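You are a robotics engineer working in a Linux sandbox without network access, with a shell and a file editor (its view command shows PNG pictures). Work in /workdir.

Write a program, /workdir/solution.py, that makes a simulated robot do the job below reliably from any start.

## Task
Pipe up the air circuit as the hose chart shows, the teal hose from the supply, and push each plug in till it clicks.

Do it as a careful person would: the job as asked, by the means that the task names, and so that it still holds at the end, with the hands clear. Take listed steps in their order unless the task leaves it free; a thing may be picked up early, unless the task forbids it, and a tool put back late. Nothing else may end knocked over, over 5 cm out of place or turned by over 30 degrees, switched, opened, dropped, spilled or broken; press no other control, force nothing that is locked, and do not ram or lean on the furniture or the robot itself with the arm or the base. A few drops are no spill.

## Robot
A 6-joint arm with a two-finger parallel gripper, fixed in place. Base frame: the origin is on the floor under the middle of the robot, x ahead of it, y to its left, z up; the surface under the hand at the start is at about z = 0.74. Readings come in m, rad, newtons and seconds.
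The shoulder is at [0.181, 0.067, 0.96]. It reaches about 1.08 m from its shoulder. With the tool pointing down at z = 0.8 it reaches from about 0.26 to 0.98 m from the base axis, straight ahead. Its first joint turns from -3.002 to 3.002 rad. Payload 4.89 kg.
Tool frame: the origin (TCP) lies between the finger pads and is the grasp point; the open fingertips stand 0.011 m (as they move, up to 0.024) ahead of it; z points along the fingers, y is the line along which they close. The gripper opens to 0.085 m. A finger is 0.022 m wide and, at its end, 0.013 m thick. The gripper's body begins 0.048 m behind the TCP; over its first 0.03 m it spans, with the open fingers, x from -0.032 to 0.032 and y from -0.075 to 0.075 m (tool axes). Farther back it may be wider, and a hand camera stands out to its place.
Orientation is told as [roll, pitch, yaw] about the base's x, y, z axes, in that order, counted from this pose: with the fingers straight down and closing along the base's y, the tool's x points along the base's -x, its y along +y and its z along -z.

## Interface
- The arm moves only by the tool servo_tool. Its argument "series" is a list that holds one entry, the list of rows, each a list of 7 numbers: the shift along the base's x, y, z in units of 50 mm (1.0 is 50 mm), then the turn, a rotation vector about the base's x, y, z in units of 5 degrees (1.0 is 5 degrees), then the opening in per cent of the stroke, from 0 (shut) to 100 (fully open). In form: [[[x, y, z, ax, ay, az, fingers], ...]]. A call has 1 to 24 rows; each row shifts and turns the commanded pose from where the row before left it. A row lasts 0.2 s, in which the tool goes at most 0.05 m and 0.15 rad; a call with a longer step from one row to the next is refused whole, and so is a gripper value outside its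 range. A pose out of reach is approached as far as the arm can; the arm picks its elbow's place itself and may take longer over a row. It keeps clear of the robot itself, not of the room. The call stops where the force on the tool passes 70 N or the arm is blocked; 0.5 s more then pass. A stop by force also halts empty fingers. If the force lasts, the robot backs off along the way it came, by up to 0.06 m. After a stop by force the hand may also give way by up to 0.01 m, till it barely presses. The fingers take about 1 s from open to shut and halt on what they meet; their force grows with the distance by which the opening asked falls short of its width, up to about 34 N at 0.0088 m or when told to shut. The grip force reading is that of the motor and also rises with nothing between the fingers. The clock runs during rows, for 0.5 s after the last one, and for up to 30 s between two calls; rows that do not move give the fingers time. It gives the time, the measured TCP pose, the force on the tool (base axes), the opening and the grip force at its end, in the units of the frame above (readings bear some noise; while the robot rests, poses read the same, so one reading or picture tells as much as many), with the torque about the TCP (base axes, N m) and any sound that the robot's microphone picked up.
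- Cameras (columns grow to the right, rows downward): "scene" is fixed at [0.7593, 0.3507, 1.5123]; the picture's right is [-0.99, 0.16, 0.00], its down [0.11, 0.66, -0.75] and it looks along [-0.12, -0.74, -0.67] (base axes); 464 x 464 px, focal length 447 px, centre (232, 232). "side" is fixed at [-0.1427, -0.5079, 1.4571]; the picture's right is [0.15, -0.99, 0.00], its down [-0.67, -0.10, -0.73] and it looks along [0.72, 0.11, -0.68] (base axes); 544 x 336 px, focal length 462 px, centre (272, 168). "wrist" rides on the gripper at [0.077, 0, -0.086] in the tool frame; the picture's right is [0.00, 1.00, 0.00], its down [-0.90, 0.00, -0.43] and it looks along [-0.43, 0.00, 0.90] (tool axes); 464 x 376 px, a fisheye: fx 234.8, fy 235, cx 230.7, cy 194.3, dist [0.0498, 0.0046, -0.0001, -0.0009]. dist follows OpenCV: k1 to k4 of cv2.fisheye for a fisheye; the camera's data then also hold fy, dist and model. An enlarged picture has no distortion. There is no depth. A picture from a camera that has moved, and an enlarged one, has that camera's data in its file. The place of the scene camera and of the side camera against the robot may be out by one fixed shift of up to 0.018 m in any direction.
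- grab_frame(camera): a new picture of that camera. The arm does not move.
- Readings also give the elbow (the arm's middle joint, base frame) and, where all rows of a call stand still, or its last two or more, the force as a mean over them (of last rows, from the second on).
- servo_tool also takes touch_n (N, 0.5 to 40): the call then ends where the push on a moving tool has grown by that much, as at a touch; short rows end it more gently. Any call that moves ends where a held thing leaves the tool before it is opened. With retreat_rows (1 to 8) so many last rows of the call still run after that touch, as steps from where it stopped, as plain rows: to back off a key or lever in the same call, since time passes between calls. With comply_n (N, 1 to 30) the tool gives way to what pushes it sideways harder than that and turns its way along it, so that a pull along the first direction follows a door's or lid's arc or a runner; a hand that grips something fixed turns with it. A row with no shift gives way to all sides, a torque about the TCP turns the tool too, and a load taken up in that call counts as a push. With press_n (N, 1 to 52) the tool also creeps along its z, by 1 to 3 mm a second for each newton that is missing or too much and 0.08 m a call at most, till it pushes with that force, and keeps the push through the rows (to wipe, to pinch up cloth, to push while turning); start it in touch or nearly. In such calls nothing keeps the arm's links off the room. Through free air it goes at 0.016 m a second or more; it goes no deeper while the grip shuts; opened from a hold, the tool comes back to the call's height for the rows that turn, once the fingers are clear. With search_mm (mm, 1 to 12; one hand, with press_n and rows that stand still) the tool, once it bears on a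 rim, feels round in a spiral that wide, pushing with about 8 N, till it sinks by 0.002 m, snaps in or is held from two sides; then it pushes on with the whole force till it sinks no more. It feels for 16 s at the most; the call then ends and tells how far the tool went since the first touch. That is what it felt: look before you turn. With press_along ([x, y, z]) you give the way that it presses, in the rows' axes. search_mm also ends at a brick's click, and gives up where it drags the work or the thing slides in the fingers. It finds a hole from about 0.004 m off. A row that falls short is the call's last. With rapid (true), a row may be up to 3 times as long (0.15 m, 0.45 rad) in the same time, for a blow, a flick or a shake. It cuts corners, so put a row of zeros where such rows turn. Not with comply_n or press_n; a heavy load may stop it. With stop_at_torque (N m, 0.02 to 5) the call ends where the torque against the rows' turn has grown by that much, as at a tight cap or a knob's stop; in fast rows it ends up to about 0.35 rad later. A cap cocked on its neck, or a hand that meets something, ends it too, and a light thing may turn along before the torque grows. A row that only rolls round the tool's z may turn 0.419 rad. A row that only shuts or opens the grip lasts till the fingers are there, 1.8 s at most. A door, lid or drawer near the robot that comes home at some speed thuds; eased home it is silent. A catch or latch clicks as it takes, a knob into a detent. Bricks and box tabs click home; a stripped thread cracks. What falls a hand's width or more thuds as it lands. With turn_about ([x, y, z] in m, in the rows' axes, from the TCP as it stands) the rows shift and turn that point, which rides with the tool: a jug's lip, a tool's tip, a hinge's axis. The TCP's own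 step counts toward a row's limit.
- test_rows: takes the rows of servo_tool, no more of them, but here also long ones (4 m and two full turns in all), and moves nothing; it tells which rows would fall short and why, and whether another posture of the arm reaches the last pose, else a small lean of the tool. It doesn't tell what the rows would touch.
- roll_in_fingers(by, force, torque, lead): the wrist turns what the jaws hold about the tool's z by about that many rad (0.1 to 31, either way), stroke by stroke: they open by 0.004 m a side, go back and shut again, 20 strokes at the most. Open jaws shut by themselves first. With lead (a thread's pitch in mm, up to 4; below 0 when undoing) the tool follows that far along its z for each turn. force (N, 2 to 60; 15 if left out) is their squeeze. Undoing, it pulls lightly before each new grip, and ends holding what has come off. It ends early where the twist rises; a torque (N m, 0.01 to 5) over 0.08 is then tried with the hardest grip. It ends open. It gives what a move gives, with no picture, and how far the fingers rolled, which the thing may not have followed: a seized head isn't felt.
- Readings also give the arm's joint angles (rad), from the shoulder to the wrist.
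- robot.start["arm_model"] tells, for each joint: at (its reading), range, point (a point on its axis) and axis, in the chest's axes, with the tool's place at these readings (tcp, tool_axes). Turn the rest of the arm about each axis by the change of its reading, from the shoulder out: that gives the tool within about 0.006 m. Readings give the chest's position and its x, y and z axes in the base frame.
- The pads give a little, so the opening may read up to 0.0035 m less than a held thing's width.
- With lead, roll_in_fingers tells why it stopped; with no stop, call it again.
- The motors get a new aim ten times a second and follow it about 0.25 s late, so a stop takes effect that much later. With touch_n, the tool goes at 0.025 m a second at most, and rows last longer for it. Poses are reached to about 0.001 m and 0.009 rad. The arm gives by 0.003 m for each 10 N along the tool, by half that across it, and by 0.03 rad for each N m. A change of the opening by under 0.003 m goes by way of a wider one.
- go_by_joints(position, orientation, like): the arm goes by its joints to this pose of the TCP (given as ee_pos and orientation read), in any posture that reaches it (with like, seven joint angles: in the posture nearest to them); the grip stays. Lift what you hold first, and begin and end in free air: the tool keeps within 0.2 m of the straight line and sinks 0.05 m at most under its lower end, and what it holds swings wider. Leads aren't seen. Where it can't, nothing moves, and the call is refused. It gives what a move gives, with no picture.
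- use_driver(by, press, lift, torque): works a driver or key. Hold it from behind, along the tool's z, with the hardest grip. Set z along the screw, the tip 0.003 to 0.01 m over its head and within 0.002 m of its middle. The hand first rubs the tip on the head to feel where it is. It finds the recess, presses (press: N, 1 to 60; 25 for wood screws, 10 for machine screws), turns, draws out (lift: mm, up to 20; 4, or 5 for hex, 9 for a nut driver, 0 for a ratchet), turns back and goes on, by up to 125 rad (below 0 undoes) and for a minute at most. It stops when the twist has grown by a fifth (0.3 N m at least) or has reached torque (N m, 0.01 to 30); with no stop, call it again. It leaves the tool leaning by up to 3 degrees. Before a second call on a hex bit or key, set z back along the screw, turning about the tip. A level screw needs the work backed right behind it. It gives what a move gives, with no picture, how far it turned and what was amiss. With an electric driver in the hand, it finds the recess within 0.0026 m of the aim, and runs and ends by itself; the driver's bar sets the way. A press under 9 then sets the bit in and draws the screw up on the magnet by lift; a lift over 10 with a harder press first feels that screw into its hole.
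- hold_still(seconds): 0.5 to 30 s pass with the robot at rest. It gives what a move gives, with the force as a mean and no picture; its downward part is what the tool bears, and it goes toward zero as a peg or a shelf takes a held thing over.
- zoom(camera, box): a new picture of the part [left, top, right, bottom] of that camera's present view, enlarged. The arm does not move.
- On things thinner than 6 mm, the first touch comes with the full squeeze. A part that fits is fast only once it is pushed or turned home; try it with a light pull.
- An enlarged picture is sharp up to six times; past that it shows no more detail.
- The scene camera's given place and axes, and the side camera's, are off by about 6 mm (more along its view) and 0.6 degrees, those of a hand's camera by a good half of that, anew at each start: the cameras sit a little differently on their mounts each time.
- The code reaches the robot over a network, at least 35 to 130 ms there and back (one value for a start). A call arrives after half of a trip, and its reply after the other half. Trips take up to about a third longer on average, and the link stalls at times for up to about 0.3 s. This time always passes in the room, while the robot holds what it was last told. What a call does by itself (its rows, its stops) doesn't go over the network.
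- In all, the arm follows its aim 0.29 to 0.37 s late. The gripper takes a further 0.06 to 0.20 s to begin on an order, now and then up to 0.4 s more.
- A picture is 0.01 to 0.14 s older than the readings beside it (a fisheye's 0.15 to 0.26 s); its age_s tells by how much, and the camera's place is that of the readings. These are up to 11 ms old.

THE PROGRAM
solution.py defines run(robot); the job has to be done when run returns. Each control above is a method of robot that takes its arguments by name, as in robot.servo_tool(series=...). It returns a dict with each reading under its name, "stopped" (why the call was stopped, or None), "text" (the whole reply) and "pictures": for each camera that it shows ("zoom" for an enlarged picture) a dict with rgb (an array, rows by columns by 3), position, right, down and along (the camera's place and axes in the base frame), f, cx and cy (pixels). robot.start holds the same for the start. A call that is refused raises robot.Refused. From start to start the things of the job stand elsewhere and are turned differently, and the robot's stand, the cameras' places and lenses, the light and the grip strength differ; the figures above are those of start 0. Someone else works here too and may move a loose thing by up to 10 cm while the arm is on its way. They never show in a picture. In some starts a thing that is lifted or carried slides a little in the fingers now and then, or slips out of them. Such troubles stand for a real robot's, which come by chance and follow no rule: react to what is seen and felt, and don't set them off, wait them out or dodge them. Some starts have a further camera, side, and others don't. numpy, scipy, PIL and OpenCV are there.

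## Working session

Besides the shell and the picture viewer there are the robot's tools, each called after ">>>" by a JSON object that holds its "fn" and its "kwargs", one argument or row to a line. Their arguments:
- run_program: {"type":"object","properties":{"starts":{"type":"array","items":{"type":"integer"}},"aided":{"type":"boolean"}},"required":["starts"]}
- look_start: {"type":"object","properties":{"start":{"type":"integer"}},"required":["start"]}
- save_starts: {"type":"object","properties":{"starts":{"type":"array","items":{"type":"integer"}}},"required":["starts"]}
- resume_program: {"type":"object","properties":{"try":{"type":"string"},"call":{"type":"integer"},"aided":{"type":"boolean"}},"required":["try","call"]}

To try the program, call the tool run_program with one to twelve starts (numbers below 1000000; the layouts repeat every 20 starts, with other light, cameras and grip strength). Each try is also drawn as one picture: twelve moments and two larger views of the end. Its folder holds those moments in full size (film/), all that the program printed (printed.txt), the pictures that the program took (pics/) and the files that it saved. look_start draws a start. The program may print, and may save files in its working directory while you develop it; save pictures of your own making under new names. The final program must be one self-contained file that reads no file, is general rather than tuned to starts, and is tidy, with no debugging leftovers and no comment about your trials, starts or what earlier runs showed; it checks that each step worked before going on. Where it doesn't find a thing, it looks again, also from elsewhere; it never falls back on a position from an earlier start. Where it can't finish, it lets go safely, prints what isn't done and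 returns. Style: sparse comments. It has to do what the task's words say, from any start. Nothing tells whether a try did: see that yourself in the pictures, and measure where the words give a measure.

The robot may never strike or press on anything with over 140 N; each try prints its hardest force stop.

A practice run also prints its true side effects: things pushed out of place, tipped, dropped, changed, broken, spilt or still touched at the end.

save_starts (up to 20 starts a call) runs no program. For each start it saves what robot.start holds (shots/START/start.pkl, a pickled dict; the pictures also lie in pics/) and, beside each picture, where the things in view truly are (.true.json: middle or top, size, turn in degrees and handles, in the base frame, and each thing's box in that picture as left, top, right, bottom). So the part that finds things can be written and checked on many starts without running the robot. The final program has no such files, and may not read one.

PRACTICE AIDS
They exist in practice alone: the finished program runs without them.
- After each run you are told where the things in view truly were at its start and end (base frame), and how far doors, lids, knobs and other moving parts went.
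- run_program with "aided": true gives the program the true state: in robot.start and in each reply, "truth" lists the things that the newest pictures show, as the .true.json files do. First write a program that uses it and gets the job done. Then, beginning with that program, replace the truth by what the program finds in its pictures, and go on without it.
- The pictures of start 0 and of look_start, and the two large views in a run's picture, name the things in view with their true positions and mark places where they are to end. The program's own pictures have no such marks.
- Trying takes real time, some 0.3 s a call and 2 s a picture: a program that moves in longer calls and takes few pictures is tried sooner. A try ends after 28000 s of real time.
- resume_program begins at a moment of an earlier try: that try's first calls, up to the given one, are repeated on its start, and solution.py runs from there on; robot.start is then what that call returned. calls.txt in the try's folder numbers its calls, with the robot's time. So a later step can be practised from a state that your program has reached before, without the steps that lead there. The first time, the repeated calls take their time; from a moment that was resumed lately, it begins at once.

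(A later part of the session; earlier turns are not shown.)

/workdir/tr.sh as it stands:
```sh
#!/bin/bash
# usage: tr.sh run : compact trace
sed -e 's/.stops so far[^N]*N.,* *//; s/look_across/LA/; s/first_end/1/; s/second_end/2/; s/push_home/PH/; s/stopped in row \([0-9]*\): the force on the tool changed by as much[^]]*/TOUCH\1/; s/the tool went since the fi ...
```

```bash
cd /workdir && cat dev/p6_plan.py
```

```text
# ---------------------------------------------------------------- planning

OPEN, SHUT, PINCH = 0.024, 0.015, 0.016
SLANTS = np.radians([32, 40, 48, 58, 68])
CARRY_SLANTS = np.radians([48, 68, 80, 91, 105, 120, 135])
FULL, HIGH, NECK, FORWARD = 0.0, -0.009, -0.03, 0.009
AZIMUTHS = np.radians(np.arange(0, 360, 10))
ENOUGH = 0.012
SPREAD, STRAND_GIVE = 0.07, 0.008


def upright(centre):
    return Plug(centre, -UP)


def hanging(shape):
    """The mate of a plug held upright at the origin. The hose has these angles from the vertical when it bears no weight."""
    count = round(HOSE_LENGTH / HOSE_STEP)
    rest = np.interp(np.minimum(np.arange(count + 4) / (count - 1), 1), np.linspace(0, 1, len(shape)), shape)
    weight, angles = np.r_[np.full(count, 0.0095), 0, 0, 0, 0.475], rest.copy()
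    for _ in range(200):
        x = HOSE_STEP * np.r_[0, np.cumsum(np.sin(angles))]
        moment = np.cumsum((weight * x[1:])[::-1])[::-1] - np.cumsum(weight[::-1])[::-1] * x[:-1]
        angles += 0.1 * (rest + np.cumsum(moment * (np.arange(count + 4) < count)) - angles)
    ahead = np.column_stack([np.sin(angles), 0 * angles, np.cos(angles)])
    line = TAIL * UP + HOSE_STEP * np.cumsum(ahead[:count], 0)
    return Plug(line[-1] + TAIL * ahead[-1], ahead[-1], hose=line[::-1])


PLAIN_HANG = hanging(np.pi * ramp(np.linspace(0, 1, 50), 0.335, 0.665))


def oddness(hang):
    return min(norm(hang.hose - PLAIN_HANG.hose).max() / 0.06, 1)


def hang_of(plug):
    """How a loose hose would hang from this plug, going by the shape that it lies in."""
    if len(plug.hose) * HOSE_STEP < 0.9 * HOSE_LENGTH:
        return PLAIN_HANG
    ahead = np.diff(plug.hose, axis=0)
    hang = hanging(ndimage.gaussian_filter1d(np.unwrap(np.arctan2(ahead @ plug.side(), -ahead @ plug.way)), 1))
    return hang if oddness(hang) > 0.3 else PLAIN_HANG


def leaves_pad(point, way):
    return min((PAD_END - point[2]) / way[2], (PAD_HALF - point[0]) / way[0])


def in_hand(slant, depth, along=FULL):
    """A plug in the tool frame, its axis that deep behind the pads' outer corner and the pads that much nearer its tip.
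    In the grips for plugging in, its shoulder stands clear of the pads."""
    way, wrist = np.array([np.sin(slant), 0, np.cos(slant)]), np.array([np.cos(slant), 0, -np.sin(slant)])
    corner = np.sign(way[2])
    through = np.array([-PAD_HALF * corner, 0, PAD_END]) + depth * wrist
    if slant > SLANTS[-1] + 0.01:
        return Plug(through + (corner * np.clip(depth * abs(np.tan(slant)) / 2, 0, PAD_HALF) - along) * way, way)
    if along == NECK:
        clear = max(leaves_pad(through + a * wrist, way) for a in np.linspace(-0.007, 0.007, 9))
        return Plug(through + (clear + TAIL + 0.001) * way, way)
    return Plug(through + (leaves_pad(through, way) - 0.0055 - along) * way, way)


def shoulder_room(held):
    """How far the plug's shoulder stands out of the pads where they would meet a socket's collar."""
    across = np.cross([0, 1, 0], held.way)
    return BODY - max(leaves_pad(held.centre + a * across, held.way) for a in (-0.005, 0, 0.005))


def by_neck(held):
    """Whether the pads hold the hose right behind the plug instead of its body."""
    return norm(held.centre) > PAD_END + BODY


def holding_pose(plug, wrist, held):
    """Tool pose that has the held plug at this plug's place, with the wrist on that side of it."""
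    R = frame(plug.way, wrist) @ frame(held.way, np.cross([0, 1, 0], held.way)).T
    return plug.centre - R @ held.centre, R


def hanging_load(held, bend, hang):
    """A hose that hangs from its held plug, as balls in the tool frame."""
    plug, mate = upright(np.zeros(3)), hang.turned(bend)
    p, R = holding_pose(plug, heading(0), held)
    return balls((np.vstack([mate.hose[::4], mate.centre, mate.tip, plug.tip]) - p) @ R, 0.008)


def hose_balls(plug, give=0.0, hose_give=0.0):
    """A plug and its hose, less the distances by which the fingers may push them aside."""
    return np.vstack([plug_balls(plug) - [0, 0, 0, give], balls(plug.hose, HOSE_RADIUS - max(2 * give, hose_give))])


def crowding(plug):
    """How much a coil of its own hose crowds a lying plug, from 0 to 1 where it lies across the body."""
    return ramp(norm(flat(plug.hose[8:] - plug.centre)).min(initial=1), 0.022, 0.007)


class Planner:
    """Rates grips and approaches by their clearance in metres, less small costs."""

    def __init__(self, space):
        self.space, self.board = space, space.board
        self.carry_height = self.board.origin[2] + TIP + 0.014
        self.begin(None)

    def begin(self, link):
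        self.link, self.known = link, {}

    def seat(self, name, colour=None):
        return Plug(self.board.sockets[name] + (BODY + 0.0005) * UP, -UP, colour)

    def floor_under(self, point):
        return self.board.table if self.board.off_plate(point) > 0 else self.board.origin[2] + PLATE[4]

    def access(self, poses, without=(), opening=OPEN):
        """Clearance of the open hand at the poses and on its straight way there."""
        p, R = stacked(poses)
        gaps = self.space.gaps(np.vstack([p - back * R[:, :, 2] for back in (0, 0.02, 0.05)]), np.vstack([R] * 3), opening, without)
        return gaps.reshape(3, -1).min(0)

    def grips(self, plug, slants=SLANTS, depths=(0.0055, 0.007, 0.010), count=24, along=FULL, opening=OPEN):
        """The ways to take a plug, best first, as (rating, wrist side, plug in the hand)."""
        height = plug.centre[2] - self.board.table
        if height < PLUG_RADIUS + 0.001:
            count, depths = 1, (min(height - 0.0004, 0.007),)
        axes = frame(plug.way, UP + 1e-4 * self.board.front)
        wrists = [axes @ heading(a) for a in np.arange(count) * 2 * np.pi / count]
        options = [(w, in_hand(s, d, along), d - 0.012 * abs(s - 0.7) + min(along, 0))
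                   for w in wrists if w[2] > -0.6 for s in slants for d in depths]
        poses = [holding_pose(plug, w, held) for w, held, _ in options]
        gaps = self.access(poses, ("target",), opening)
        fine = np.flatnonzero(gaps > 0.001)
        if len(fine):
            gaps[fine] *= self.space.gaps(*stacked([poses[k] for k in fine]), SHUT, ("target",)) > 0.001
        rated = [(min(g, ENOUGH) + 0.5 * (firmness - 0.01), w, held) for g, (w, held, firmness) in zip(gaps, options) if g > 0.001]
        return sorted(rated, key=lambda grip: -grip[0])

    def way_in(self, p, R, plug, opening):
        """Where to bring the open fingers in from. A lying plug is best met from ahead, so that no finger lands on its hose."""
        wrist = frame(plug.way, -R[:, 2])[:, 0]
        ways = np.array([-R[:, 2], wrist, unit(wrist + plug.way)])
        costs = [0.005, 0.004, 0] if abs(plug.way[2]) < 0.4 and plug.way @ R[:, 2] > 0 else [0, 0.002, 0.004]
        stops = [p + np.outer([0.008, 0.013, 0.02, 0.035], way) for way in ways]
        gaps = [self.space.gaps(P, np.array([R] * len(P)), opening, ("target",), least_margin=0.01).min() for P in stops]
        return ways[np.argmax(np.minimum(gaps, ENOUGH) - costs) if max(gaps) > 0 else 0]

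    def pinches(self, line, usable):
        """The ways to pinch a hose, better near the start of its line, as (rating, piece of hose, wrist side, piece in the hand)."""
        options = []
        for k in [k for k in range(3, len(line) - 2, 2) if usable[k]]:
            point, way, slants = line[k - 1:k + 2].mean(0), unit(line[k - 2] - line[k + 2]), CARRY_SLANTS[1:6]
            if point[2] < self.board.table + PLUG_RADIUS + 0.001:
                point, way, slants = at_height(point, self.board.table + HOSE_RADIUS), unit(flat(way)), CARRY_SLANTS[2:4]
            for piece in (Plug(point, way), Plug(point, -way)):
                options += [(rating + 0.006 * abs(held.way[0]) - 0.0004 * k, piece, wrist, held)
                            for rating, wrist, held in self.grips(piece, slants, (0.008,), 8, opening=PINCH)]
        return options

    def insertions(self, name, held, other=None):
        """Clearance at a socket for each azimuth of the wrist; the hose may already lead to another socket."""
        key = (name, other, *np.round(held.centre, 4), round(held.way[0], 2))
            seat = self.seat(name)
            with self.space.supposing(balls(arch(seat, self.seat(other))[8:], HOSE_RADIUS) if other else balls([], 0)):
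                gaps = self.access([holding_pose(seat, heading(a), held) for a in AZIMUTHS], (name, "own hose", "target"))
            self.known[key] = np.minimum(gaps, ENOUGH)

    def landing(self, name, az, hang):
        """Where the free plug comes to stand when its mate is put into a socket."""
        plug = hang.turned(az, self.seat(name).centre)
        shift = max(0.034 - hang.centre[0], 0) * heading(az)
        return plug.drawn_to(plug.centre + shift + max(self.floor_under(plug.tip + shift) + 0.003 - plug.tip[2], 0) * UP)

    def hose_gap(self, lines):
        """How far these lines keep from the finished hoses."""
        others = [name for name in self.space.things if not name.startswith("link")]
        return self.space.point_gaps(np.vstack(lines)[::2], others, floor=False).min() - HOSE_RADIUS

    def landing_ratings(self, first, second, hang):
        """For each azimuth round the first socket: how well a plug standing there can be fetched."""
        if (first, hang) in self.known:
            return self.known[first, hang]
        space, seat, ratings = self.space, self.seat(first), []
        for az in AZIMUTHS:
            plug = self.landing(first, az, hang)
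            stem = np.array([plug.tail, plug.centre, plug.tip + 0.02 * UP, plug.centre + 0.02 * UP])
            rating = space.point_gaps(stem, ("target",), floor=False).min() - PLUG_RADIUS - 0.004
            stops = [upright(plug.centre + s * (self.seat(second).centre - plug.centre)) for s in (0.3, 0.6)]
            rating = min(rating, self.hose_gap([plug.hose] + [arch(seat, stop)[8:] for stop in stops]))
            if rating > -0.01:
                with space.supposing(np.vstack([plug_balls(seat), balls(plug.hose[8:], HOSE_RADIUS - STRAND_GIVE * oddness(hang))])):
                    fetch = [grip[0] for along in (FULL, HIGH) for grip in self.grips(plug, SLANTS[:2], (0.01,), 12, along)]
                rating = min(rating, np.mean(sorted(fetch + [-0.01] * 3)[-3:]))
            ratings.append(rating)
        # An oddly bent hose lands less surely, which matters least at the open front of the board.
        in_front = flat(seat.centre - self.board.middle) @ self.board.front > 0
        unsure = 0.006 * oddness(hang) * (1.2 - in_front * np.cos(AZIMUTHS - azimuth(self.board.front)))
        self.known[first, hang] = np.clip(ratings, -0.02, ENOUGH) - unsure
        return self.known[first, hang]

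    def first_place(self, held, bend, hang):
        """Best (rating, socket, wrist azimuth) for a plug whose mate hangs at that angle from the wrist."""
        options = []
        for name, other in (self.link[:2], self.link[1::-1]):
            gaps, landings = self.insertions(name, held), self.landing_ratings(name, other, hang)
            spread = sum(np.interp(AZIMUTHS + bend + d, AZIMUTHS, landings, period=2 * np.pi) for d in (-0.2, 0, 0.2)) / 3
            rating = np.minimum(gaps, spread + 0.004) + 0.3 * (gaps + spread) + 0.002 * np.cos(AZIMUTHS - azimuth(self.board.front))
            options += [(r, name, a) for r, a, g in zip(rating, AZIMUTHS, gaps) if g > 0.001]
        return max(options, default=(-1.0, None, None))

    def swings(self, plug, wrist, held, name, other):
        """Ways to lead a taken plug round its seated mate to the second socket: (rating, wrist azimuth, poses)."""
        anchor, goal = self.seat(other), self.seat(name)
        start, end = flat(plug.centre - anchor.centre), flat(goal.centre - anchor.centre)
        bend = (azimuth(-start) - azimuth(turn_between(plug.way, -UP) @ wrist)) % (2 * np.pi)
        bends = (azimuth(-end) - AZIMUTHS) % (2 * np.pi)
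        gaps = self.insertions(name, held, other)
        ratings = gaps - 0.002 * (bends - bend) ** 2 + 0.002 * np.cos(AZIMUTHS - azimuth(self.board.front))
        ratings[(gaps < 0.001) | (np.cos(bends) > 0.5) | (np.cos(bend) > 0.6)] = -1
        load = balls([held.centre, held.tip], PLUG_RADIUS)
        short = wrapped(azimuth(end) - azimuth(start))
        taken, ways = holding_pose(plug, wrist, held), []
        for k, sweep in itertools.product(np.argsort(-ratings)[:5:2], (short, short - 2 * np.pi * np.sign(short))):
            if ratings[k] > -1 and abs(sweep) < 4.6:
                s = np.r_[0, eased(int(4 + max(abs(sweep - bends[k] + bend) / 0.1, abs(sweep) * 5, norm(end - start) / 0.014)))]
                reach = norm(start) + s * (norm(end) - norm(start))
                reach = np.maximum(reach, np.minimum(0.065, reach + 0.1 * np.minimum(s, 1 - s)))
                round_by = azimuth(start) + s * sweep
                plugs = [upright(at_height(anchor.centre + r * heading(a), self.carry_height)) for r, a in zip(reach, round_by)]
                wrists = round_by + np.pi - bend - s * (bends[k] - bend)
                poses = [holding_pose(p, heading(a), held) for p, a in zip(plugs, wrists)]
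                if self.space.is_smooth(*stacked([taken, *self.space.kin.between(*taken, *poses[0]), *poses[1:]])):
                    gap = self.space.gaps(*stacked(poses), SHUT, ("own hose", "target"), load).min()
                    rub = self.hose_gap([arch(anchor, plug)[8:] for plug in plugs[::3]]) + 0.008
                    if gap > 0:
                        ways.append((ratings[k] + min(gap, 0.006) + 0.7 * min(rub, ENOUGH) - 0.001 * abs(sweep), AZIMUTHS[k], poses))
        return ways

    def turning_place(self, plug, held, load):
        """A pose near a plug on the table in which to hold it upright, its mate hanging free."""
        inward = unit(flat(self.board.place((0, 0.1, 0)) - plug.centre))
        natural = azimuth(plug.way + 0.3 * self.board.front)
        above = at_height(plug.centre, self.board.origin[2] + 0.1)
        options = [(4 * shift + 6 * rise + 0.3 * abs(wrapped(az - natural)),
                    holding_pose(upright(above + shift * inward + rise * UP), heading(az), held))
                   for shift in (0, 0.04, 0.08, 0.14) for rise in (0, 0.05, 0.12) for az in AZIMUTHS[::2]]
        p, R = stacked([pose for _, pose in options])
        cost = np.array([c for c, _ in options]) + 80 * np.maximum(0.025 - self.space.gaps(p, R, SHUT, load=load), 0)
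        cost += 10 * np.maximum(0.15 - self.space.kin.solve(p, R)[2], 0)
        return options[cost.argmin()][1]

    def open_places(self, anchor, near):
        """Points on the plate or the table where the free plug of a hose would stand in the open, with their ratings."""
        places = [anchor.centre + reach * heading(az) for reach in (0.07, 0.1) for az in AZIMUTHS]
        places = np.array([at_height(place, self.floor_under(place)) for place in places])
        room = self.space.point_gaps(places + TIP * UP, ("own hose",), floor=False)
        rub = [self.hose_gap([arch(anchor, upright(place + TIP * UP))[8:]]) for place in places]
        handy = (places - anchor.centre) @ self.board.front - norm(places - near)
        return places, np.minimum(room, 0.045) + np.minimum(rub, 0.01) + 0.1 * handy

    def lead(self, anchor, tip, line, pinches):
        """How to lead a plug round its seated mate into the open by its hose: the pinch, the hand's poses, and the way down."""
        places, ratings = self.open_places(anchor, tip)
        start, s = flat(tip - anchor.centre), np.r_[0, eased(20)]
        lift, options = max(self.board.origin[2] + 0.005 - tip[2], 0.01) * UP, []
        for rating, piece, wrist, held in sorted(pinches, key=lambda pinch: -pinch[0]):
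            k = norm(line - piece.centre).argmin()
            onward = piece.centre + 0.035 * unit(line[k - 2] - line[k + 2]) + lift - anchor.tail - 0.035 * UP
            outward = np.outer(norm(flat(places - anchor.centre)), unit(start)) - start
            slack = HOSE_STEP * k - 0.08 - np.maximum(norm(onward), norm(onward + outward))
            if len(options) < 600 and norm(flat(piece.centre - anchor.centre)) > 0.025:
                options += [(rating + 0.5 * r, piece, wrist, held, place) for r, place in zip(ratings[slack > 0], places[slack > 0])]
        for _, piece, wrist, held, place in sorted(options, key=lambda o: -o[0]):
            p, R = holding_pose(piece, wrist, held)
            end = flat(place - anchor.centre)
            sweep, out = wrapped(azimuth(end) - azimuth(start)), norm(end) * unit(start) - start
            poses = [(anchor.centre + turn(UP * t * sweep) @ (p + lift + t * out - anchor.centre), turn(UP * t * sweep) @ R)
                     for t in s]
            down = (place + 0.004 * UP - tip - lift) * UP
            load = balls([(tip - p) @ R, (tip + TIP * UP - p) @ R], PLUG_RADIUS)
            if (0.4 < abs(sweep) < 2.2 and self.space.is_smooth(*stacked(poses))
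                    and self.space.gaps(*stacked(poses[2:]), SHUT, ("own hose",), load).min() > 0.002
                    and self.access([(poses[-1][0] + down, poses[-1][1])], ("own hose",))[0] > 0.003):
                return (piece, wrist, held), [(q - p, T) for q, T in poses], down
        raise Trouble("the free end of the hose cannot be reached")

    def spot_for(self, plug, holds, table):
        """The nearest free place to lay a hose from which it can be taken well: the hold to use, and the hand's pose there.
        A hold is (rating, the plug or a piece of its hose, wrist side, that thing in the hand)."""
        shape = flat(np.vstack([plug.hose[::3], plug.tip, plug.mate.tip if plug.mate else plug.hose[-1]]) - plug.centre)
        shape = np.vstack([shape + s * SPREAD * flat(plug.side()) for s in (0, 0.5, 1)])
        places = lattice(at_height(self.board.place((0, -0.05, 0)), self.board.table + PLUG_RADIUS), (0.6, 0.6, 0), 0.025)
        turns = np.radians(np.arange(-180, 180, 20))
        P = places[:, None, None] + np.array([shape @ turn(UP * a).T for a in turns])
        room = table.room_at(P).min(2)
        i, j = np.nonzero(room > 0.02)
        others = [name for name in self.space.things if name not in ("loose", "chart", "bulky")]
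        free = self.space.point_gaps(P[i, j], others, floor=False).min(1, initial=1)
        costs = norm(flat(places[i] - plug.centre)) + 0.08 * np.abs(turns[j]) + 8 * np.maximum(0.045 - free, 0)
        costs += 2 * np.maximum(norm(flat(places[i])) - 0.75, 0) + 6 * np.maximum(0.055 - room[i, j], 0)
        for k in np.argsort(costs)[:600]:
            place, R = places[i[k]], turn(UP * turns[j[k]])
            if free[k] > 0.015 and sum(grip[0] > 0.005 for grip in self.grips(Plug(place, R @ unit(flat(plug.way))))) >= 3:
                for hold in holds:
                    _, part, _, held = hold
                    p, grasp = holding_pose(Plug(place + R @ flat(part.centre - plug.centre), R @ unit(flat(part.way))), UP, held)
                    p[2] += max(self.board.table + 0.001 - (p + hand_corners(SHUT) @ grasp.T)[..., 2].min(), 0)
                    aside = SPREAD * R @ flat(plug.side())
                    if self.access([(p, grasp), (p + aside, grasp)]).min() > 0.002:
                        return hold, (p, grasp), aside
        raise Trouble("no free place for the hose")
```

```bash
cd /workdir && cat dev/p8_work.py
```

```text
# ---------------------------------------------------------------- the job

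MOST_STEPS, MOST_SETBACKS = 60, 14


class Fitter(Scout):
    """Takes the hoses and plugs them in."""

    def __init__(self, robot):
        super().__init__(robot)
        self.taken_at = self.landed = self.lost_at = None
        self.swing, self.tried, self.failures = [], [], collections.Counter()
        self.moves = self.mishaps = 0

    def take(self, plug, wrist, held):
        """Closes the fingers on a plug after a last look at it from close by."""
        arm = self.arm
        p, R = holding_pose(plug, wrist, held)
        self.face(p, R, PINCH if by_neck(held) else OPEN)
        view = self.picture(plug.centre, 0.04)
        better = self.resting(refine_plug([*plug.views, view], plug))
        fit = match_plug([view], better.centre[None], better.way[None], plug.colour, 1.5)[0, 0]
        say("take", plug, better, fit)
        if fit < 0.45 or norm(better.centre - plug.centre) > 0.008:
            raise Trouble("the plug is no longer where it was")
        p, R = holding_pose(better, wrist, held)
        self.reach_in(p, R, self.plan.way_in(p, R, better, arm.opening))
        self.close_on(better)
        self.taken_at = arm.p, arm.R
        return better

    def pinch(self, piece, wrist, held):
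        """Closes the fingers on a piece of hose."""
        arm = self.arm
        p, R = holding_pose(piece, wrist, held)
        self.face(p, R, PINCH)
        view, shifts = self.picture(piece.centre, 0.04), np.outer(np.linspace(-0.014, 0.014, 57), R[:, 1])
        stretch = piece.centre + np.outer(np.linspace(-0.008, 0.008, 9), piece.way) + shifts[:, None]
        cover = ndimage.uniform_filter1d(sample(view.maps, view.project(stretch), HOSE_CHANNELS[self.plan.link[2]][0]).mean(1), 13)
        best = np.argmax(cover - 15 * norm(shifts))
        say("pinch", cover[best], shifts[best] @ R[:, 1])
        if cover[best] < 0.4:
            raise Trouble("the hose is not where it was seen")
        self.reach_in(p + shifts[best], R, -R[:, 2])
        self.held = held
        arm.set_opening(0)
        if not 0.002 < arm.width < 0.013:
            raise Trouble("the fingers missed the hose")

    def face(self, p, R, opening):
        if abs(self.arm.opening - opening) > 0.001:
            self.arm.set_opening(opening)
        self.travel(p - 0.045 * R[:, 2], R, rest=3)

    def reach_in(self, p, R, way):
        arm = self.arm
        say("way in", way @ R)
        if way @ R[:, 2] > -0.99:
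            self.travel(p + 0.035 * way, R, room=0.008, rest=0, touch_n=10, step=0.015)
        self.go(arm.kin.between(arm.aim_p, arm.aim_R, p + 0.012 * way, R, step=0.012), 0, touch_n=10)
        arm.trim(p + 0.012 * way, R, 0.0012, 1)
        if not arm.move(p, R, step=0.004, rest=0, touch_n=5) and norm(arm.p - p) > 0.002 and norm(arm.force) < 2:
            arm.move(p, R, step=0.002, rest=0, touch_n=5)
        if norm(arm.p - p) > 0.004:
            raise Trouble("the fingers met something on their way in")

    def close_on(self, plug):
        arm = self.arm
        centre, way = (plug.centre - arm.p) @ arm.R, plug.way @ arm.R
        self.held = Plug(centre * [1, 0, 1], unit(way * [1, 0, 1]), plug.colour)
        arm.set_opening(0)
        self.check_grip()

    def check_grip(self):
        if not (0.002 if by_neck(self.held) else 0.013) < self.arm.width < 0.0175:
            raise Trouble("the fingers do not hold a plug")

    def look_in_hand(self):
        """Measures the plug between the pads. True if it has slid."""
        self.check_grip()
        seen = refine_held(self.picture(self.held_plug().centre, 0.04), self.held, by_neck(self.held))
        say("in hand", self.held, seen, 1000 * shoulder_room(seen))
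        if seen.score < (0.85 if by_neck(self.held) else 1.0):
            raise Trouble("the plug sits askew in the fingers")
        slid, self.held = norm(seen.tip - self.held.tip) > 0.0045, seen
        return slid

    def back_off(self, longest=0.05):
        """Opens the fingers and draws them away by the freest of a few short ways."""
        arm = self.arm
        if arm.opening < OPEN:
            arm.set_opening(OPEN)
        self.held = None
        leans = (0 * UP, 0.5 * UP, *(0.4 * heading(a) for a in AZIMUTHS[::9]))
        ways = np.array([longest * share * unit(lean - arm.R[:, 2]) for share in (1, 0.7, 0.4) for lean in leans])
        stops = np.linspace(0.015 / longest, 1, round(longest / 0.018))
        level = np.array([arm.R] * len(stops))
        gaps = [self.space.gaps(arm.p + np.outer(stops, way), level, arm.opening, ("target",), least_margin=0).min() for way in ways]
        arm.move(arm.p + ways[np.argmax(np.minimum(gaps, 0.003) + 0.015 * (norm(ways) / longest).round(2))], arm.R, step=0.015, rest=0)

    def lift(self, rise, **options):
        """Raises the hand, and draws it in if the arm is near the end of its reach."""
        arm = self.arm
        ends = arm.p + rise * UP - np.outer([0, 0.02, 0.05, 0.09], unit(flat(arm.p)))
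        margins = arm.kin.solve(ends, np.array([arm.R] * len(ends)))[2]
        self.go(arm.kin.between(arm.p, arm.R, ends[np.argmax(np.minimum(margins, 0.05))], arm.R, step=0.012), 0, **options)

    def lay_down(self, p, R):
        self.travel(p + 0.04 * UP, R, balls([self.held.centre, self.held.tip], PLUG_RADIUS), step=0.025, swing=0.09)
        self.arm.move(p, R, step=0.005, rest=0, touch_n=3)

    def put_back(self):
        """Takes the hose back to where it came from. If only the hose is pinched, its plug hangs lower."""
        arm = self.arm
        spare = (0.008 if arm.width > 0.013 else 0.04) * UP
        if not self.swing:
            return self.lay_down(self.taken_at[0] + spare, self.taken_at[1])
        back = [(p + spare, R) for p, R in self.swing[int(np.argmin([norm(flat(p - arm.p)) for p, _ in self.swing]))::-1]]
        self.go(arm.kin.between(arm.p, arm.R, *back[0], step=0.01) + back[1:], touch_n=5)
        if arm.width > 0.013:
            arm.move(self.taken_at[0] + 2 * spare, self.taken_at[1], step=0.005, rest=0, touch_n=3)

    def let_go(self):
        """After a mishap: puts back what is still in the hand and notes where to look for it."""
        if self.held:
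            if self.arm.width > 0.002 and self.taken_at:
                with contextlib.suppress(Trouble):
                    self.put_back()
            else:
                self.landed = None
            self.lost_at = self.arm.p
        self.taken_at, self.swing = None, []
        if self.space and (self.held or self.arm.stopped):
            self.back_off(0.1)

    def push_home(self, name, az, other=None):
        arm = self.arm
        seat = self.plan.seat(name, self.held.colour)
        still, inside = [(np.zeros(3), np.zeros(3))], False
        for shift in (0, 0, 0.003, -0.003, 0):
            arm.heard("snap", "click")
            if inside:
                arm.send(still * 8, press_n=24, press_along=[0, 0, -1])
            else:
                az = self.line_up(name, az, other, shift)
                arm.send(still * 3, press_n=22, press_along=[0, 0, -1], search_mm=4)
            say("pushed", 1000 * (self.held_plug().tip - seat.tip) @ frame(UP, heading(az)), arm.force, arm.sounds)
            if arm.heard("snap", "click"):
                self.seated[name], self.taken_at, self.swing = seat, None, []
                return self.back_off()
            arm.move(arm.p + 0.002 * UP, step=0.002, rest=2)
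            self.look_in_hand()
            miss = self.held_plug().tip - seat.tip
            inside = not inside and norm(flat(miss)) < 0.004 and miss[2] < 0.0105
            if not inside:
                arm.move(arm.p + (0.026 - miss[2]) * UP, step=0.005, rest=0)
            elif shoulder_room(self.held) < 0.0005 or by_neck(self.held):
                self.grip_anew(Plug(seat.centre + miss[2] * UP, -UP, seat.colour), az)
        raise Trouble("the plug did not click into %s" % name)

    def line_up(self, name, az, other, shift):
        """Brings the held plug over the socket and lets its tip down into the mouth. Gives the wrist's azimuth."""
        arm, seat = self.arm, self.plan.seat(name)
        for _ in range(4):
            self.check_grip()
            gaps = self.plan.insertions(name, self.held, other)
            choice = np.minimum(gaps, 0.003) - 0.005 * np.abs(wrapped(AZIMUTHS - az))
            if choice.max() < -0.002 or gaps[choice.argmax()] < -0.001:
                raise Trouble("the socket cannot be reached with this grip")
            az = AZIMUTHS[choice.argmax()]
            p, R = holding_pose(seat, heading(az), self.held)
            self.go(arm.kin.between(arm.aim_p, arm.aim_R, p + 0.024 * UP, R, step=0.012), 3)
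            if not self.look_in_hand():
                break
        p, R = holding_pose(seat, heading(az), self.held)
        arm.trim(p + shift * heading(az) + 0.017 * UP, R)
        arm.move(p + shift * heading(az) + 0.006 * UP, R, step=0.002, rest=0, touch_n=6)
        say("entry", 1000 * (arm.p - p) @ frame(UP, heading(az)), arm.force)
        self.check_grip()
        return az

    def grip_anew(self, plug, az):
        """Lets a plug stand in the socket's mouth and takes it by its body, so that the pads clear the collar."""
        slant = np.clip(np.arctan2(self.held.way[0], self.held.way[2]), SLANTS[0], SLANTS[-1])
        self.arm.set_opening(OPEN)
        self.arm.move(*holding_pose(plug, heading(az), in_hand(slant, 0.009)), step=0.003, touch_n=5)
        self.close_on(plug)

    def tries_at(self, place):
        """A cost for going again where taking a plug has failed."""
        return 0.01 * sum(norm(place - tried) < 0.015 for tried in self.tried)

    def rated_grips(self, plug):
        """The ways to take a loose plug for plugging in. Poor ones count only once laying the hose anew has not helped."""
        self.note_loose(plug, (0, 0.003, 0.004)[min(int(self.moves), 2)])
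        others = [p.hose for p in self.loose if p is not plug and p is not plug.mate]
        tangle = 0.01 * any(norm(plug.hose[:, None] - hose).min() < 0.01 for hose in others)
        hang, options = hang_of(plug), []
        awkward = 0.3 * max(0.035 - hang.centre[0], 0) + 0.01 * crowding(plug)
        tangle += self.tries_at(plug.centre) + 0.08 * max(1.22 - plug.score, 0)
        for rating, wrist, held in self.plan.grips(plug, SLANTS[2:4] if crowding(plug) else SLANTS):
            rating += self.plan.first_place(held, plug.bend(wrist), hang)[0] - awkward
            if rating > (-0.5 if self.moves >= 1 else 0.007):
                options.append((rating - tangle + self.whim(0.002), plug, wrist, held))
        say("rated", plug, 1000 * hang.centre[::2], oddness(hang), max([o[0] for o in options], default=-1.0))
        return options

    def loose_plugs(self, colour):
        """The loose plugs of a colour. Looks where one was lost, and all round if none is known."""
        def known():
            return [p for p in self.loose if p.colour == colour]
        if self.lost_at is not None:
            place, before = self.lost_at, len(known())
            self.scan(place)
            self.lost_at = None
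            if len(known()) < before + 2 and self.board.off_plate(place) < 0.12:
                self.search_round(place)
        searches = [(self.scan, zone) for zone in ZONES[:3]] + [(self.search_round, (u, -0.03)) for u in (-0.12, 0.12)]
        for search, zone in searches + [(self.scan, zone) for zone in ZONES[3:]]:
            if known():
                break
            with contextlib.suppress(Trouble):
                search(self.board.place([*zone, 0]))
        if not known():
            raise Trouble("no loose %s hose was found" % colour)
        return known()

    def first_end(self, link):
        arm, plan = self.arm, self.plan
        plugs = self.loose_plugs(link[2])
        options = [option for plug in plugs for option in self.rated_grips(plug)]
        if not options or self.mishaps % 4 == 3:
            return self.move_hose(min(plugs, key=lambda p: norm(flat(p.centre)) + self.whim(0.05)))
        plug = max(options, key=lambda o: o[0])[1]
        self.tried.append(plug.centre)
        with self.watching(plug):
            plug = self.locate(plug)
            options = self.rated_grips(plug)
            if not options:
                return self.move_hose(plug)
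            _, _, wrist, held = max(options, key=lambda o: o[0])
            bend, hang = plug.bend(wrist), hang_of(plug)
            say("chose", max(o[0] for o in options), plug, held, np.degrees(bend))
            self.take(plug, wrist, held)
        self.forget(plug)
        self.lift(0.04)
        self.travel(*plan.turning_place(plug, self.held, hanging_load(self.held, bend, hang)), rest=4, swing=0.09)
        self.look_in_hand()
        bend, hang = self.hanging_mate(bend, hang)
        _, name, az = plan.first_place(self.held, bend, hang)
        if name is None:
            raise Trouble("the socket cannot be reached with this grip")
        say("first", name, np.degrees(wrapped(azimuth(self.board.front) - az)), np.degrees(bend))
        p, R = holding_pose(plan.seat(name), heading(az), self.held)
        # A mate that hangs close is kept on its side of the socket by coming in low from there.
        aside = np.clip(3 * (0.042 - hang.centre[0]), 0, 0.04) * heading(az + bend)
        if self.space.gaps((p + aside + 0.024 * UP)[None], R[None], SHUT)[0] < 0.002:
            aside = 0 * aside
        self.travel(p + aside + 0.075 * UP, R, hanging_load(self.held, bend, hang), rest=3, step=0.028, swing=0.1)
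        if aside.any():
            self.go(arm.kin.between(arm.aim_p, R, p + aside + 0.024 * UP, R, step=0.012), 0)
        self.push_home(name, az)
        self.moves, self.tried, self.landed = 0, [], plan.landing(name, az + bend, hang)
        self.note_link(link)
        self.space.things["own hose"] = np.vstack([plug_balls(self.landed), balls(self.landed.hose, 0.008)])

    @contextlib.contextmanager
    def watching(self, plug):
        """If taking a loose plug fails, its hose has to be looked for again."""
        try:
            yield
        except Trouble:
            self.lost_at = plug.hose.mean(0)
            self.loose = [p for p in self.loose if norm(p.hose.mean(0) - self.lost_at) > 0.03 or p.colour != plug.colour]
            raise

    def holds_on(self, plug):
        """The ways to pick a loose hose up at or near this plug, best first."""
        self.note_loose(plug)
        holds = [(r + 0.008, plug, wrist, held) for along in (FULL, FORWARD)
                 for r, wrist, held in self.plan.grips(plug, CARRY_SLANTS[2 * (along > 0):], along=along)]
        self.note_loose()
        pinches = self.plan.pinches(plug.hose[:32], clearly_seen(plug.views, plug.hose, plug.colour))
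        holds += [(r - 0.01 * crowding(plug), *hold) for r, *hold in pinches]
        return sorted(((r + self.whim(0.002), *hold) for r, *hold in holds), key=lambda hold: -hold[0])

    def move_hose(self, plug):
        """Lays a hose that cannot be taken for plugging in at a better place, with its plugs apart."""
        arm, middle = self.arm, plug.hose.mean(0)
        self.moves += 0.5
        with self.watching(plug):
            self.search_round(middle, 0.14)
            ends = [p for p in self.loose if p.colour == plug.colour and norm(p.hose.mean(0) - middle) < 0.05]
            options = [(holds, end) for end in ends for holds in [self.holds_on(end)] if holds]
            if not options:
                raise Trouble("the hose is out of reach")
            holds, plug = max(options, key=lambda o: o[0][0][0])
            everything = self.loose
            self.forget(plug)
            (_, part, wrist, held), (p, R), aside = self.plan.spot_for(plug, holds[:8], self.table)
            self.loose = everything
            self.note_loose(plug if part is plug else None)
            say("stage", holds[0][0], plug, part, held, 1000 * self.board.local(p))
            (self.take if part is plug else self.pinch)(part, wrist, held)
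        self.forget(plug)
        self.taken_at, high = (arm.p, arm.R), self.board.table + 0.17
        self.lift(max(high - arm.p[2], 0.05), touch_n=8)
        self.travel(at_height(p + aside, high), R, balls(np.outer([-0.06, -0.1], UP) @ arm.R, 0.03), step=0.025, swing=0.09)
        self.lost_at = p
        low = p + 0.012 * UP
        self.go(arm.kin.between(arm.aim_p, R, low + aside, R, step=0.015) + arm.kin.between(low + aside, R, low, R, step=0.01), 0)
        arm.move(p, R, step=0.005, rest=0, touch_n=3)
        self.taken_at, self.moves = None, self.moves + 0.5
        self.back_off()

    def lead_out(self, anchor, plug, line, views):
        """Pinches the hose of a plug that cannot be taken, and stands that plug elsewhere. The line runs from the anchor."""
        arm, plan, things = self.arm, self.plan, self.space.things
        tip = plug.tip if plug else at_height(line[-1], plan.floor_under(line[-1]))
        things["target"], things["own hose"] = balls([], 0), hose_balls(plug) if plug else balls(line, HOSE_RADIUS)
        pinches = plan.pinches(line[:24:-1], clearly_seen(views, line, anchor.colour)[::-1])
        hold, steps, down = plan.lead(anchor, tip, line, [(r + self.whim(0.001), *hold) for r, *hold in pinches])
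        say("lead", hold[0], hold[2], hold[1] @ self.board.axes, 1000 * steps[-1][0] @ self.board.axes, down)
        self.pinch(*hold)
        poses = [(arm.p + shift, R) for shift, R in steps]
        self.go(arm.kin.between(arm.p, arm.R, *poses[0], step=0.003), 0, touch_n=4)
        self.go(poses[1:], 0, touch_n=5)
        arm.move(arm.aim_p + down, step=0.005, rest=0, touch_n=3)
        things["own hose"] = balls([], 0)
        self.back_off(0.1)

    def onward_grips(self, plug, name, other):
        """The rated ways to take the free plug of a hose so that it can be led to its socket."""
        plan, things, options = self.plan, self.space.things, []
        things["target"] = np.vstack([plug_balls(plug), balls(plug.hose[:3], HOSE_RADIUS)])
        kinds = [(FULL, HIGH), (NECK,)]
        for give, alongs in itertools.product((0, STRAND_GIVE), kinds[::-1] if self.mishaps % 4 == 2 else kinds):
            things["own hose"] = balls(plug.hose[3:], HOSE_RADIUS - give)
            grips = [grip for along in alongs for grip in plan.grips(plug, along=along, opening=PINCH if along == NECK else OPEN)]
            grips = [(r - self.tries_at(plug.centre + 0.03 * wrist), wrist, held) for r, wrist, held in grips]
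            for rating, wrist, held in sorted(grips, key=lambda grip: -grip[0]):
                if len(options) < 40:
                    options += [(rating + 0.7 * onward + self.whim(0.002), wrist, held)
                                for onward, _, _ in plan.swings(plug, wrist, held, name, other)]
            say("onward", give, alongs, len(options))
            if options:
                break
        return options

    def second_end(self, link, name, other):
        arm, plan, things = self.arm, self.plan, self.space.things
        anchor, guess, self.landed, self.lost_at = self.seated[other], self.landed, None, None
        if guess is None:
            things["own hose"] = balls([anchor.tail + 0.02 * UP], 0.09)
        plug, line, views = self.free_end(anchor, guess)
        options = plug and self.mishaps % 4 < 3 and self.onward_grips(plug, name, other)
        if not options:
            return self.lead_out(anchor, plug, line, views)
        _, wrist, held = max(options, key=lambda o: o[0])
        say("regrip", max(o[0] for o in options), len(options), np.degrees(wrapped(azimuth(self.board.front) - azimuth(wrist))), held)
        self.landed = plug
        self.tried.append(plug.centre + 0.03 * wrist)
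        plug = self.take(plug, wrist, held)
        self.tried.pop()
        things["target"] = things["own hose"] = balls([], 0)
        ways = plan.swings(plug, wrist, self.held, name, other) or plan.swings(plug, wrist, held, name, other)
        if not ways:
            raise Trouble("no way to the second socket")
        _, az, poses = max(ways, key=lambda w: w[0])
        say("second", name, max(w[0] for w in ways), np.degrees(wrapped(azimuth(self.board.front) - az)), len(poses))
        self.go(arm.kin.between(arm.p, arm.R, arm.p + 0.015 * UP, arm.R, step=0.008), 0)
        self.travel(*poses[0], balls([self.held.centre, self.held.tip], PLUG_RADIUS), 0.006, 0, step=0.015, swing=0.09)
        self.swing = poses
        self.go(poses[1:], 0, touch_n=10)
        self.push_home(name, az, other)
        self.tried, self.landed = [], None
        self.note_link(link)

    def open_links(self):
        return [link for link in self.links if not set(link[:2]) <= set(self.seated)]

    def set_aside(self, link):
        """An unfinished hose becomes one of the things in the way."""
        things, self.landed = self.space.things, None
        if link in self.open_links() and "own hose" in things:
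            name = "link " + link[0]
            things[name] = np.vstack([things.get(name, balls([], 0)), things.pop("own hose"), things["target"]])

    def step(self):
        """Does the next thing. True once all plugs are home and have been checked."""
        if not self.links:
            self.survey()
        if self.arm.heard("pop") or not self.open_links():
            self.inspect()
            if not self.open_links():
                return True
        link = min(self.open_links(), key=lambda k: (self.failures[k] // 8, not set(k[:2]) & set(self.seated)))
        if link != self.plan.link:
            self.set_aside(self.plan.link)
        self.plan.begin(link)
        if link[0] in self.seated:
            self.second_end(link, link[1], link[0])
        elif link[1] in self.seated:
            self.second_end(link, link[0], link[1])
        else:
            self.first_end(link)
        return False

    def pipe_up(self):
        for _ in range(MOST_STEPS):
            before = len(self.seated)
            try:
                if self.step():
                    return True
                self.mishaps = 0
            except (Trouble, ValueError, IndexError, self.arm.robot.Refused) as trouble:
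                print("Setback:", trouble)
                self.mishaps += 1
                self.failures[self.plan and self.plan.link] += 1
                self.let_go()
            self.setbacks = 0 if len(self.seated) > before else self.setbacks + 1
            if self.setbacks > MOST_SETBACKS:
                break
        return False

    def withdraw(self):
        arm = self.arm
        if self.space:
            with contextlib.suppress(Trouble):
                self.travel(at_height(arm.p + 0.05 * self.board.front, max(arm.p[2], self.board.origin[2] + 0.25)), arm.R)


def run(robot):
    fitter = Fitter(robot)
    done = fitter.pipe_up()
    fitter.withdraw()
    if done:
        print("All hoses are plugged in as the chart shows.")
    elif not fitter.links:
        print("Not done: the board or its chart could not be made out.")
    for a, b, colour in fitter.open_links():
        print("Not done: the %s hose from %s to %s." % (colour, a, b))
```

```bash
cd /workdir && ./tr.sh 032_start89 | sed -n '/^121 /,/^150 /p' | cut -c1-420
```

```text
121   picture 27 1/locate/LA
   ## locate <y [355.6 95. -65. ] [-0.12 0.99 0. ] s1.17 m> <y [355.4 94.7 -65.6] [-0.13 0.98 -0.18] s1.34> [1.22 1.46]
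   ## rated <y [355.4 94.7 -65.6] [-0.13 0.98 -0.18] s1.34 m> [ 50.51 -50.21] 0.0 0.0165
   ## chose 0.0165 <y [355.4 94.7 -65.6] [-0.13 0.98 -0.18] s1.34 m> <held [-5.4 20.3] t48.0 s0.00> -102.79
122 t340.6 1/take/face/travel p[0.8558,0.0207,0.8044] o[-0.003,0.55,-0.656] F[-0.15,0.08,0.37] w0.0242  
123   picture 28 1/take
   ## take <y [355.4 94.7 -65.6] [-0.13 0.98 -0.18] s1.34 m> <y [355.7 94. -65. ] [-0.09 1. 0. ] s1.49> 1.53
   ## way in [ 0. -0. -1.]
124 t342.5 1/take/reach_in p[0.8514,0.0239,0.7895] o[0.003,0.639,-0.67] F[-0.9,-0.3,-0.7] w0.0242 ['t10'] ['out of reach,approached as far as the arm can: row 3 (row 3: joint 3 at its end (1 is at the shoulder); short by 0.01 m and 0.07 ']
   ## PRINT Setback: the move was cut short (out of reach)
   ## STEP at call 124 ['PUSH','OUT','A','IN']
125 t347.9 1/loose_plugs/scan/travel p[0.868,-0.0247,1.1272] o[0.005,0.19,-2.618] F[-0.7,0.4,-0.1] w0.0242  
126 t350.1 1/loose_plugs/scan p[0.8681,-0.0248,1.1272] o[0.005,0.19,-2.618] F[0.02,0.07,0.06] w0.0852  
127   picture 29 1/loose_plugs/scan
   ## scan <y [415.7 100.9 -65. ] [-0.11 0.99 0. ] s1.18 m> <y [355.7 95.5 -65. ] [-0.11 0.99 0. ] s1.17 m> <t [315.8 119.8 -65. ] [0.19 0.98 0. ] s1.14 m> <t [257.2 132.5 -65. ] [0.19 0.98 0. ] s1.14 m> <y [ 659.1 -157.9 -65. ] [0.96 0.26 0. ] s0.64 m> <y [ 643.3 -156.6 -65. ] [-0.74 0.68 0. ] s0.71 m>
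   ## rated <y [415.7 100.9 -65. ] [-0.11 0.99 0. ] s1.18 m> [ 50.51 -50.21] 0.0 0.0184
   ## rated <y [355.7 95.5 -65. ] [-0.11 0.99 0. ] s1.17 m> [ 50.51 -50.21] 0.0 0.0108
   ## rated <y [ 659.1 -157.9 -65. ] [0.96 0.26 0. ] s0.64 m> [ 36.6 -59.82] 0.41 -1.0
   ## rated <y [ 643.3 -156.6 -65. ] [-0.74 0.68 0. ] s0.71 m> [ -26.11 -140.46] 1 -1.0
128 t364.1 1/locate/LA/travel p[0.8111,0.0348,0.8326] o[0.733,-0.153,-1.192] F[-0.18,0.02,-0.23] w0.0852  
129   picture 30 1/locate/LA
   ## locate <y [415.7 100.9 -65. ] [-0.11 0.99 0. ] s1.18 m> <y [416. 99.3 -66.1] [-0.01 0.99 -0.15] s1.33> [1.16 1.5 ]
   ## rated <y [416. 99.3 -66.1] [-0.01 0.99 -0.15] s1.33 m> [ 50.51 -50.21] 0.0 0.012
   ## chose 0.012 <y [416. 99.3 -66.1] [-0.01 0.99 -0.15] s1.33 m> <held [-4.4 21.1] t58.0 s0.00> 101.59
130 t366.8 1/take/face p[0.8111,0.0348,0.8327] o[0.733,-0.153,-1.192] F[0.04,-0.1,0.01] w0.0245  
131 t370.4 1/take/face/travel p[0.8867,0.0703,0.8077] o[0.005,0.407,-0.782] F[-0.22,-0.07,0.3] w0.0245  
132   picture 31 1/take
   ## take <y [416. 99.3 -66.1] [-0.01 0.99 -0.15] s1.33 m> <y [415.6 99. -65. ] [-0.1 1. 0. ] s1.51> 1.52
   ## way in [ 0. 0. -1.]
133 t372.5 1/take/reach_in p[0.8798,0.0751,0.7814] o[-0.012,0.524,-0.717] F[-0.8,0.5,-0.1] w0.0245 ['t10'] ['out of reach,approached as far as the arm can: row 4 (row 4: joint 3 at its end (1 is at the shoulder); short by 0.004 m and 0.01']
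   ## PRINT Setback: the move was cut short (out of reach)
   ## STEP at call 133 ['PUSH','OUT','A','IN']
134 t377.8 1/loose_plugs/scan/travel p[0.8669,-0.0241,1.129] o[0.004,0.194,-2.621] F[0.0,-0.8,0.1] w0.0245  
135 t379.9 1/loose_plugs/scan p[0.8669,-0.0241,1.1291] o[0.004,0.194,-2.621] F[-0.09,0.17,-0.21] w0.0850  
136   picture 32 1/loose_plugs/scan
   ## scan <y [415.1 100.5 -65. ] [-0.11 0.99 0. ] s1.20 m> <y [355.2 96. -65. ] [-0.11 0.99 0. ] s1.19 m> <t [315.3 120.2 -65. ] [0.19 0.98 0. ] s1.14 m> <t [256.5 132.2 -65. ] [0.2 0.98 0. ] s1.11 m>
   ## rated <y [415.1 100.5 -65. ] [-0.11 0.99 0. ] s1.20 m> [ 50.51 -50.21] 0.0 0.0161
   ## rated <y [355.2 96. -65. ] [-0.11 0.99 0. ] s1.19 m> [ 50.51 -50.21] 0.0 0.0179
137 t394.9 1/locate/LA/travel p[0.7717,-0.0079,0.8335] o[0.733,-0.155,-1.189] F[-0.1,-0.13,-0.08] w0.0850  
138   picture 33 1/locate/LA
   ## locate <y [355.2 96. -65. ] [-0.11 0.99 0. ] s1.19 m> <y [355.3 94.8 -65.3] [-0.03 0.99 -0.13] s1.32> [1.15 1.49]
   ## rated <y [355.3 94.8 -65.3] [-0.03 0.99 -0.13] s1.32 m> [ 50.51 -50.21] 0.0 0.0113
   ## chose 0.0113 <y [355.3 94.8 -65.3] [-0.03 0.99 -0.13] s1.32 m> <held [-2.8 21.1] t58.0 s0.00> -97.6
139 t397.8 1/take/face p[0.7717,-0.0079,0.8336] o[0.733,-0.155,-1.189] F[-0.01,0.03,-0.05] w0.0239  
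140 t401.5 1/take/face/travel p[0.8489,0.022,0.8077] o[0.007,0.438,-0.754] F[-0.11,0.11,0.61] w0.0239  
141   picture 34 1/take
   ## take <y [355.3 94.8 -65.3] [-0.03 0.99 -0.13] s1.32 m> <y [355.7 94.1 -65. ] [-0.09 1. 0. ] s1.51> 1.56
   ## way in [ 0.97 0. -0.22]
142 t404.2 1/take/reach_in/travel p[0.8201,0.05,0.7895] o[-0.006,0.564,-0.702] F[-0.1,0.3,-0.2] w0.0239 ['t10'] 
143 t405.9 1/take/reach_in p[0.8318,0.0392,0.7748] o[-0.005,0.566,-0.701] F[0.1,0.6,0.0] w0.0239 ['t10'] 
144 t407.4 1/take/reach_in p[0.8402,0.0339,0.7663] o[-0.012,0.554,-0.696] F[-0.5,0.8,1.4] w0.0239 ['t5'] 
145 t409.1 1/take/close_on p[0.8403,0.0339,0.7667] o[-0.012,0.554,-0.696] F[-0.23,0.36,1.05] w0.0154  
146 t410.9 1/lift p[0.8406,0.0336,0.8059] o[-0.012,0.554,-0.696] F[-0.7,0.2,-0.7] w0.0154  
147 t416.5 1/travel p[0.8164,0.0518,0.9204] o[-0.011,-1.019,-0.689] F[-0.13,-0.09,-0.28] w0.0149  
148 t417.6 1/travel p[0.8164,0.0518,0.9205] o[-0.01,-1.018,-0.689] F[-0.18,0.0,-0.61] w0.0149  
149   picture 35 1/look_in_hand
   ## sideways -0.21
   ## in hand <held [-2.3 21. ] t58.3 s0.00> <held [-2.2 22. ] t57.3 s1.48> 1.43
150   picture 36 1/hanging_mate
```

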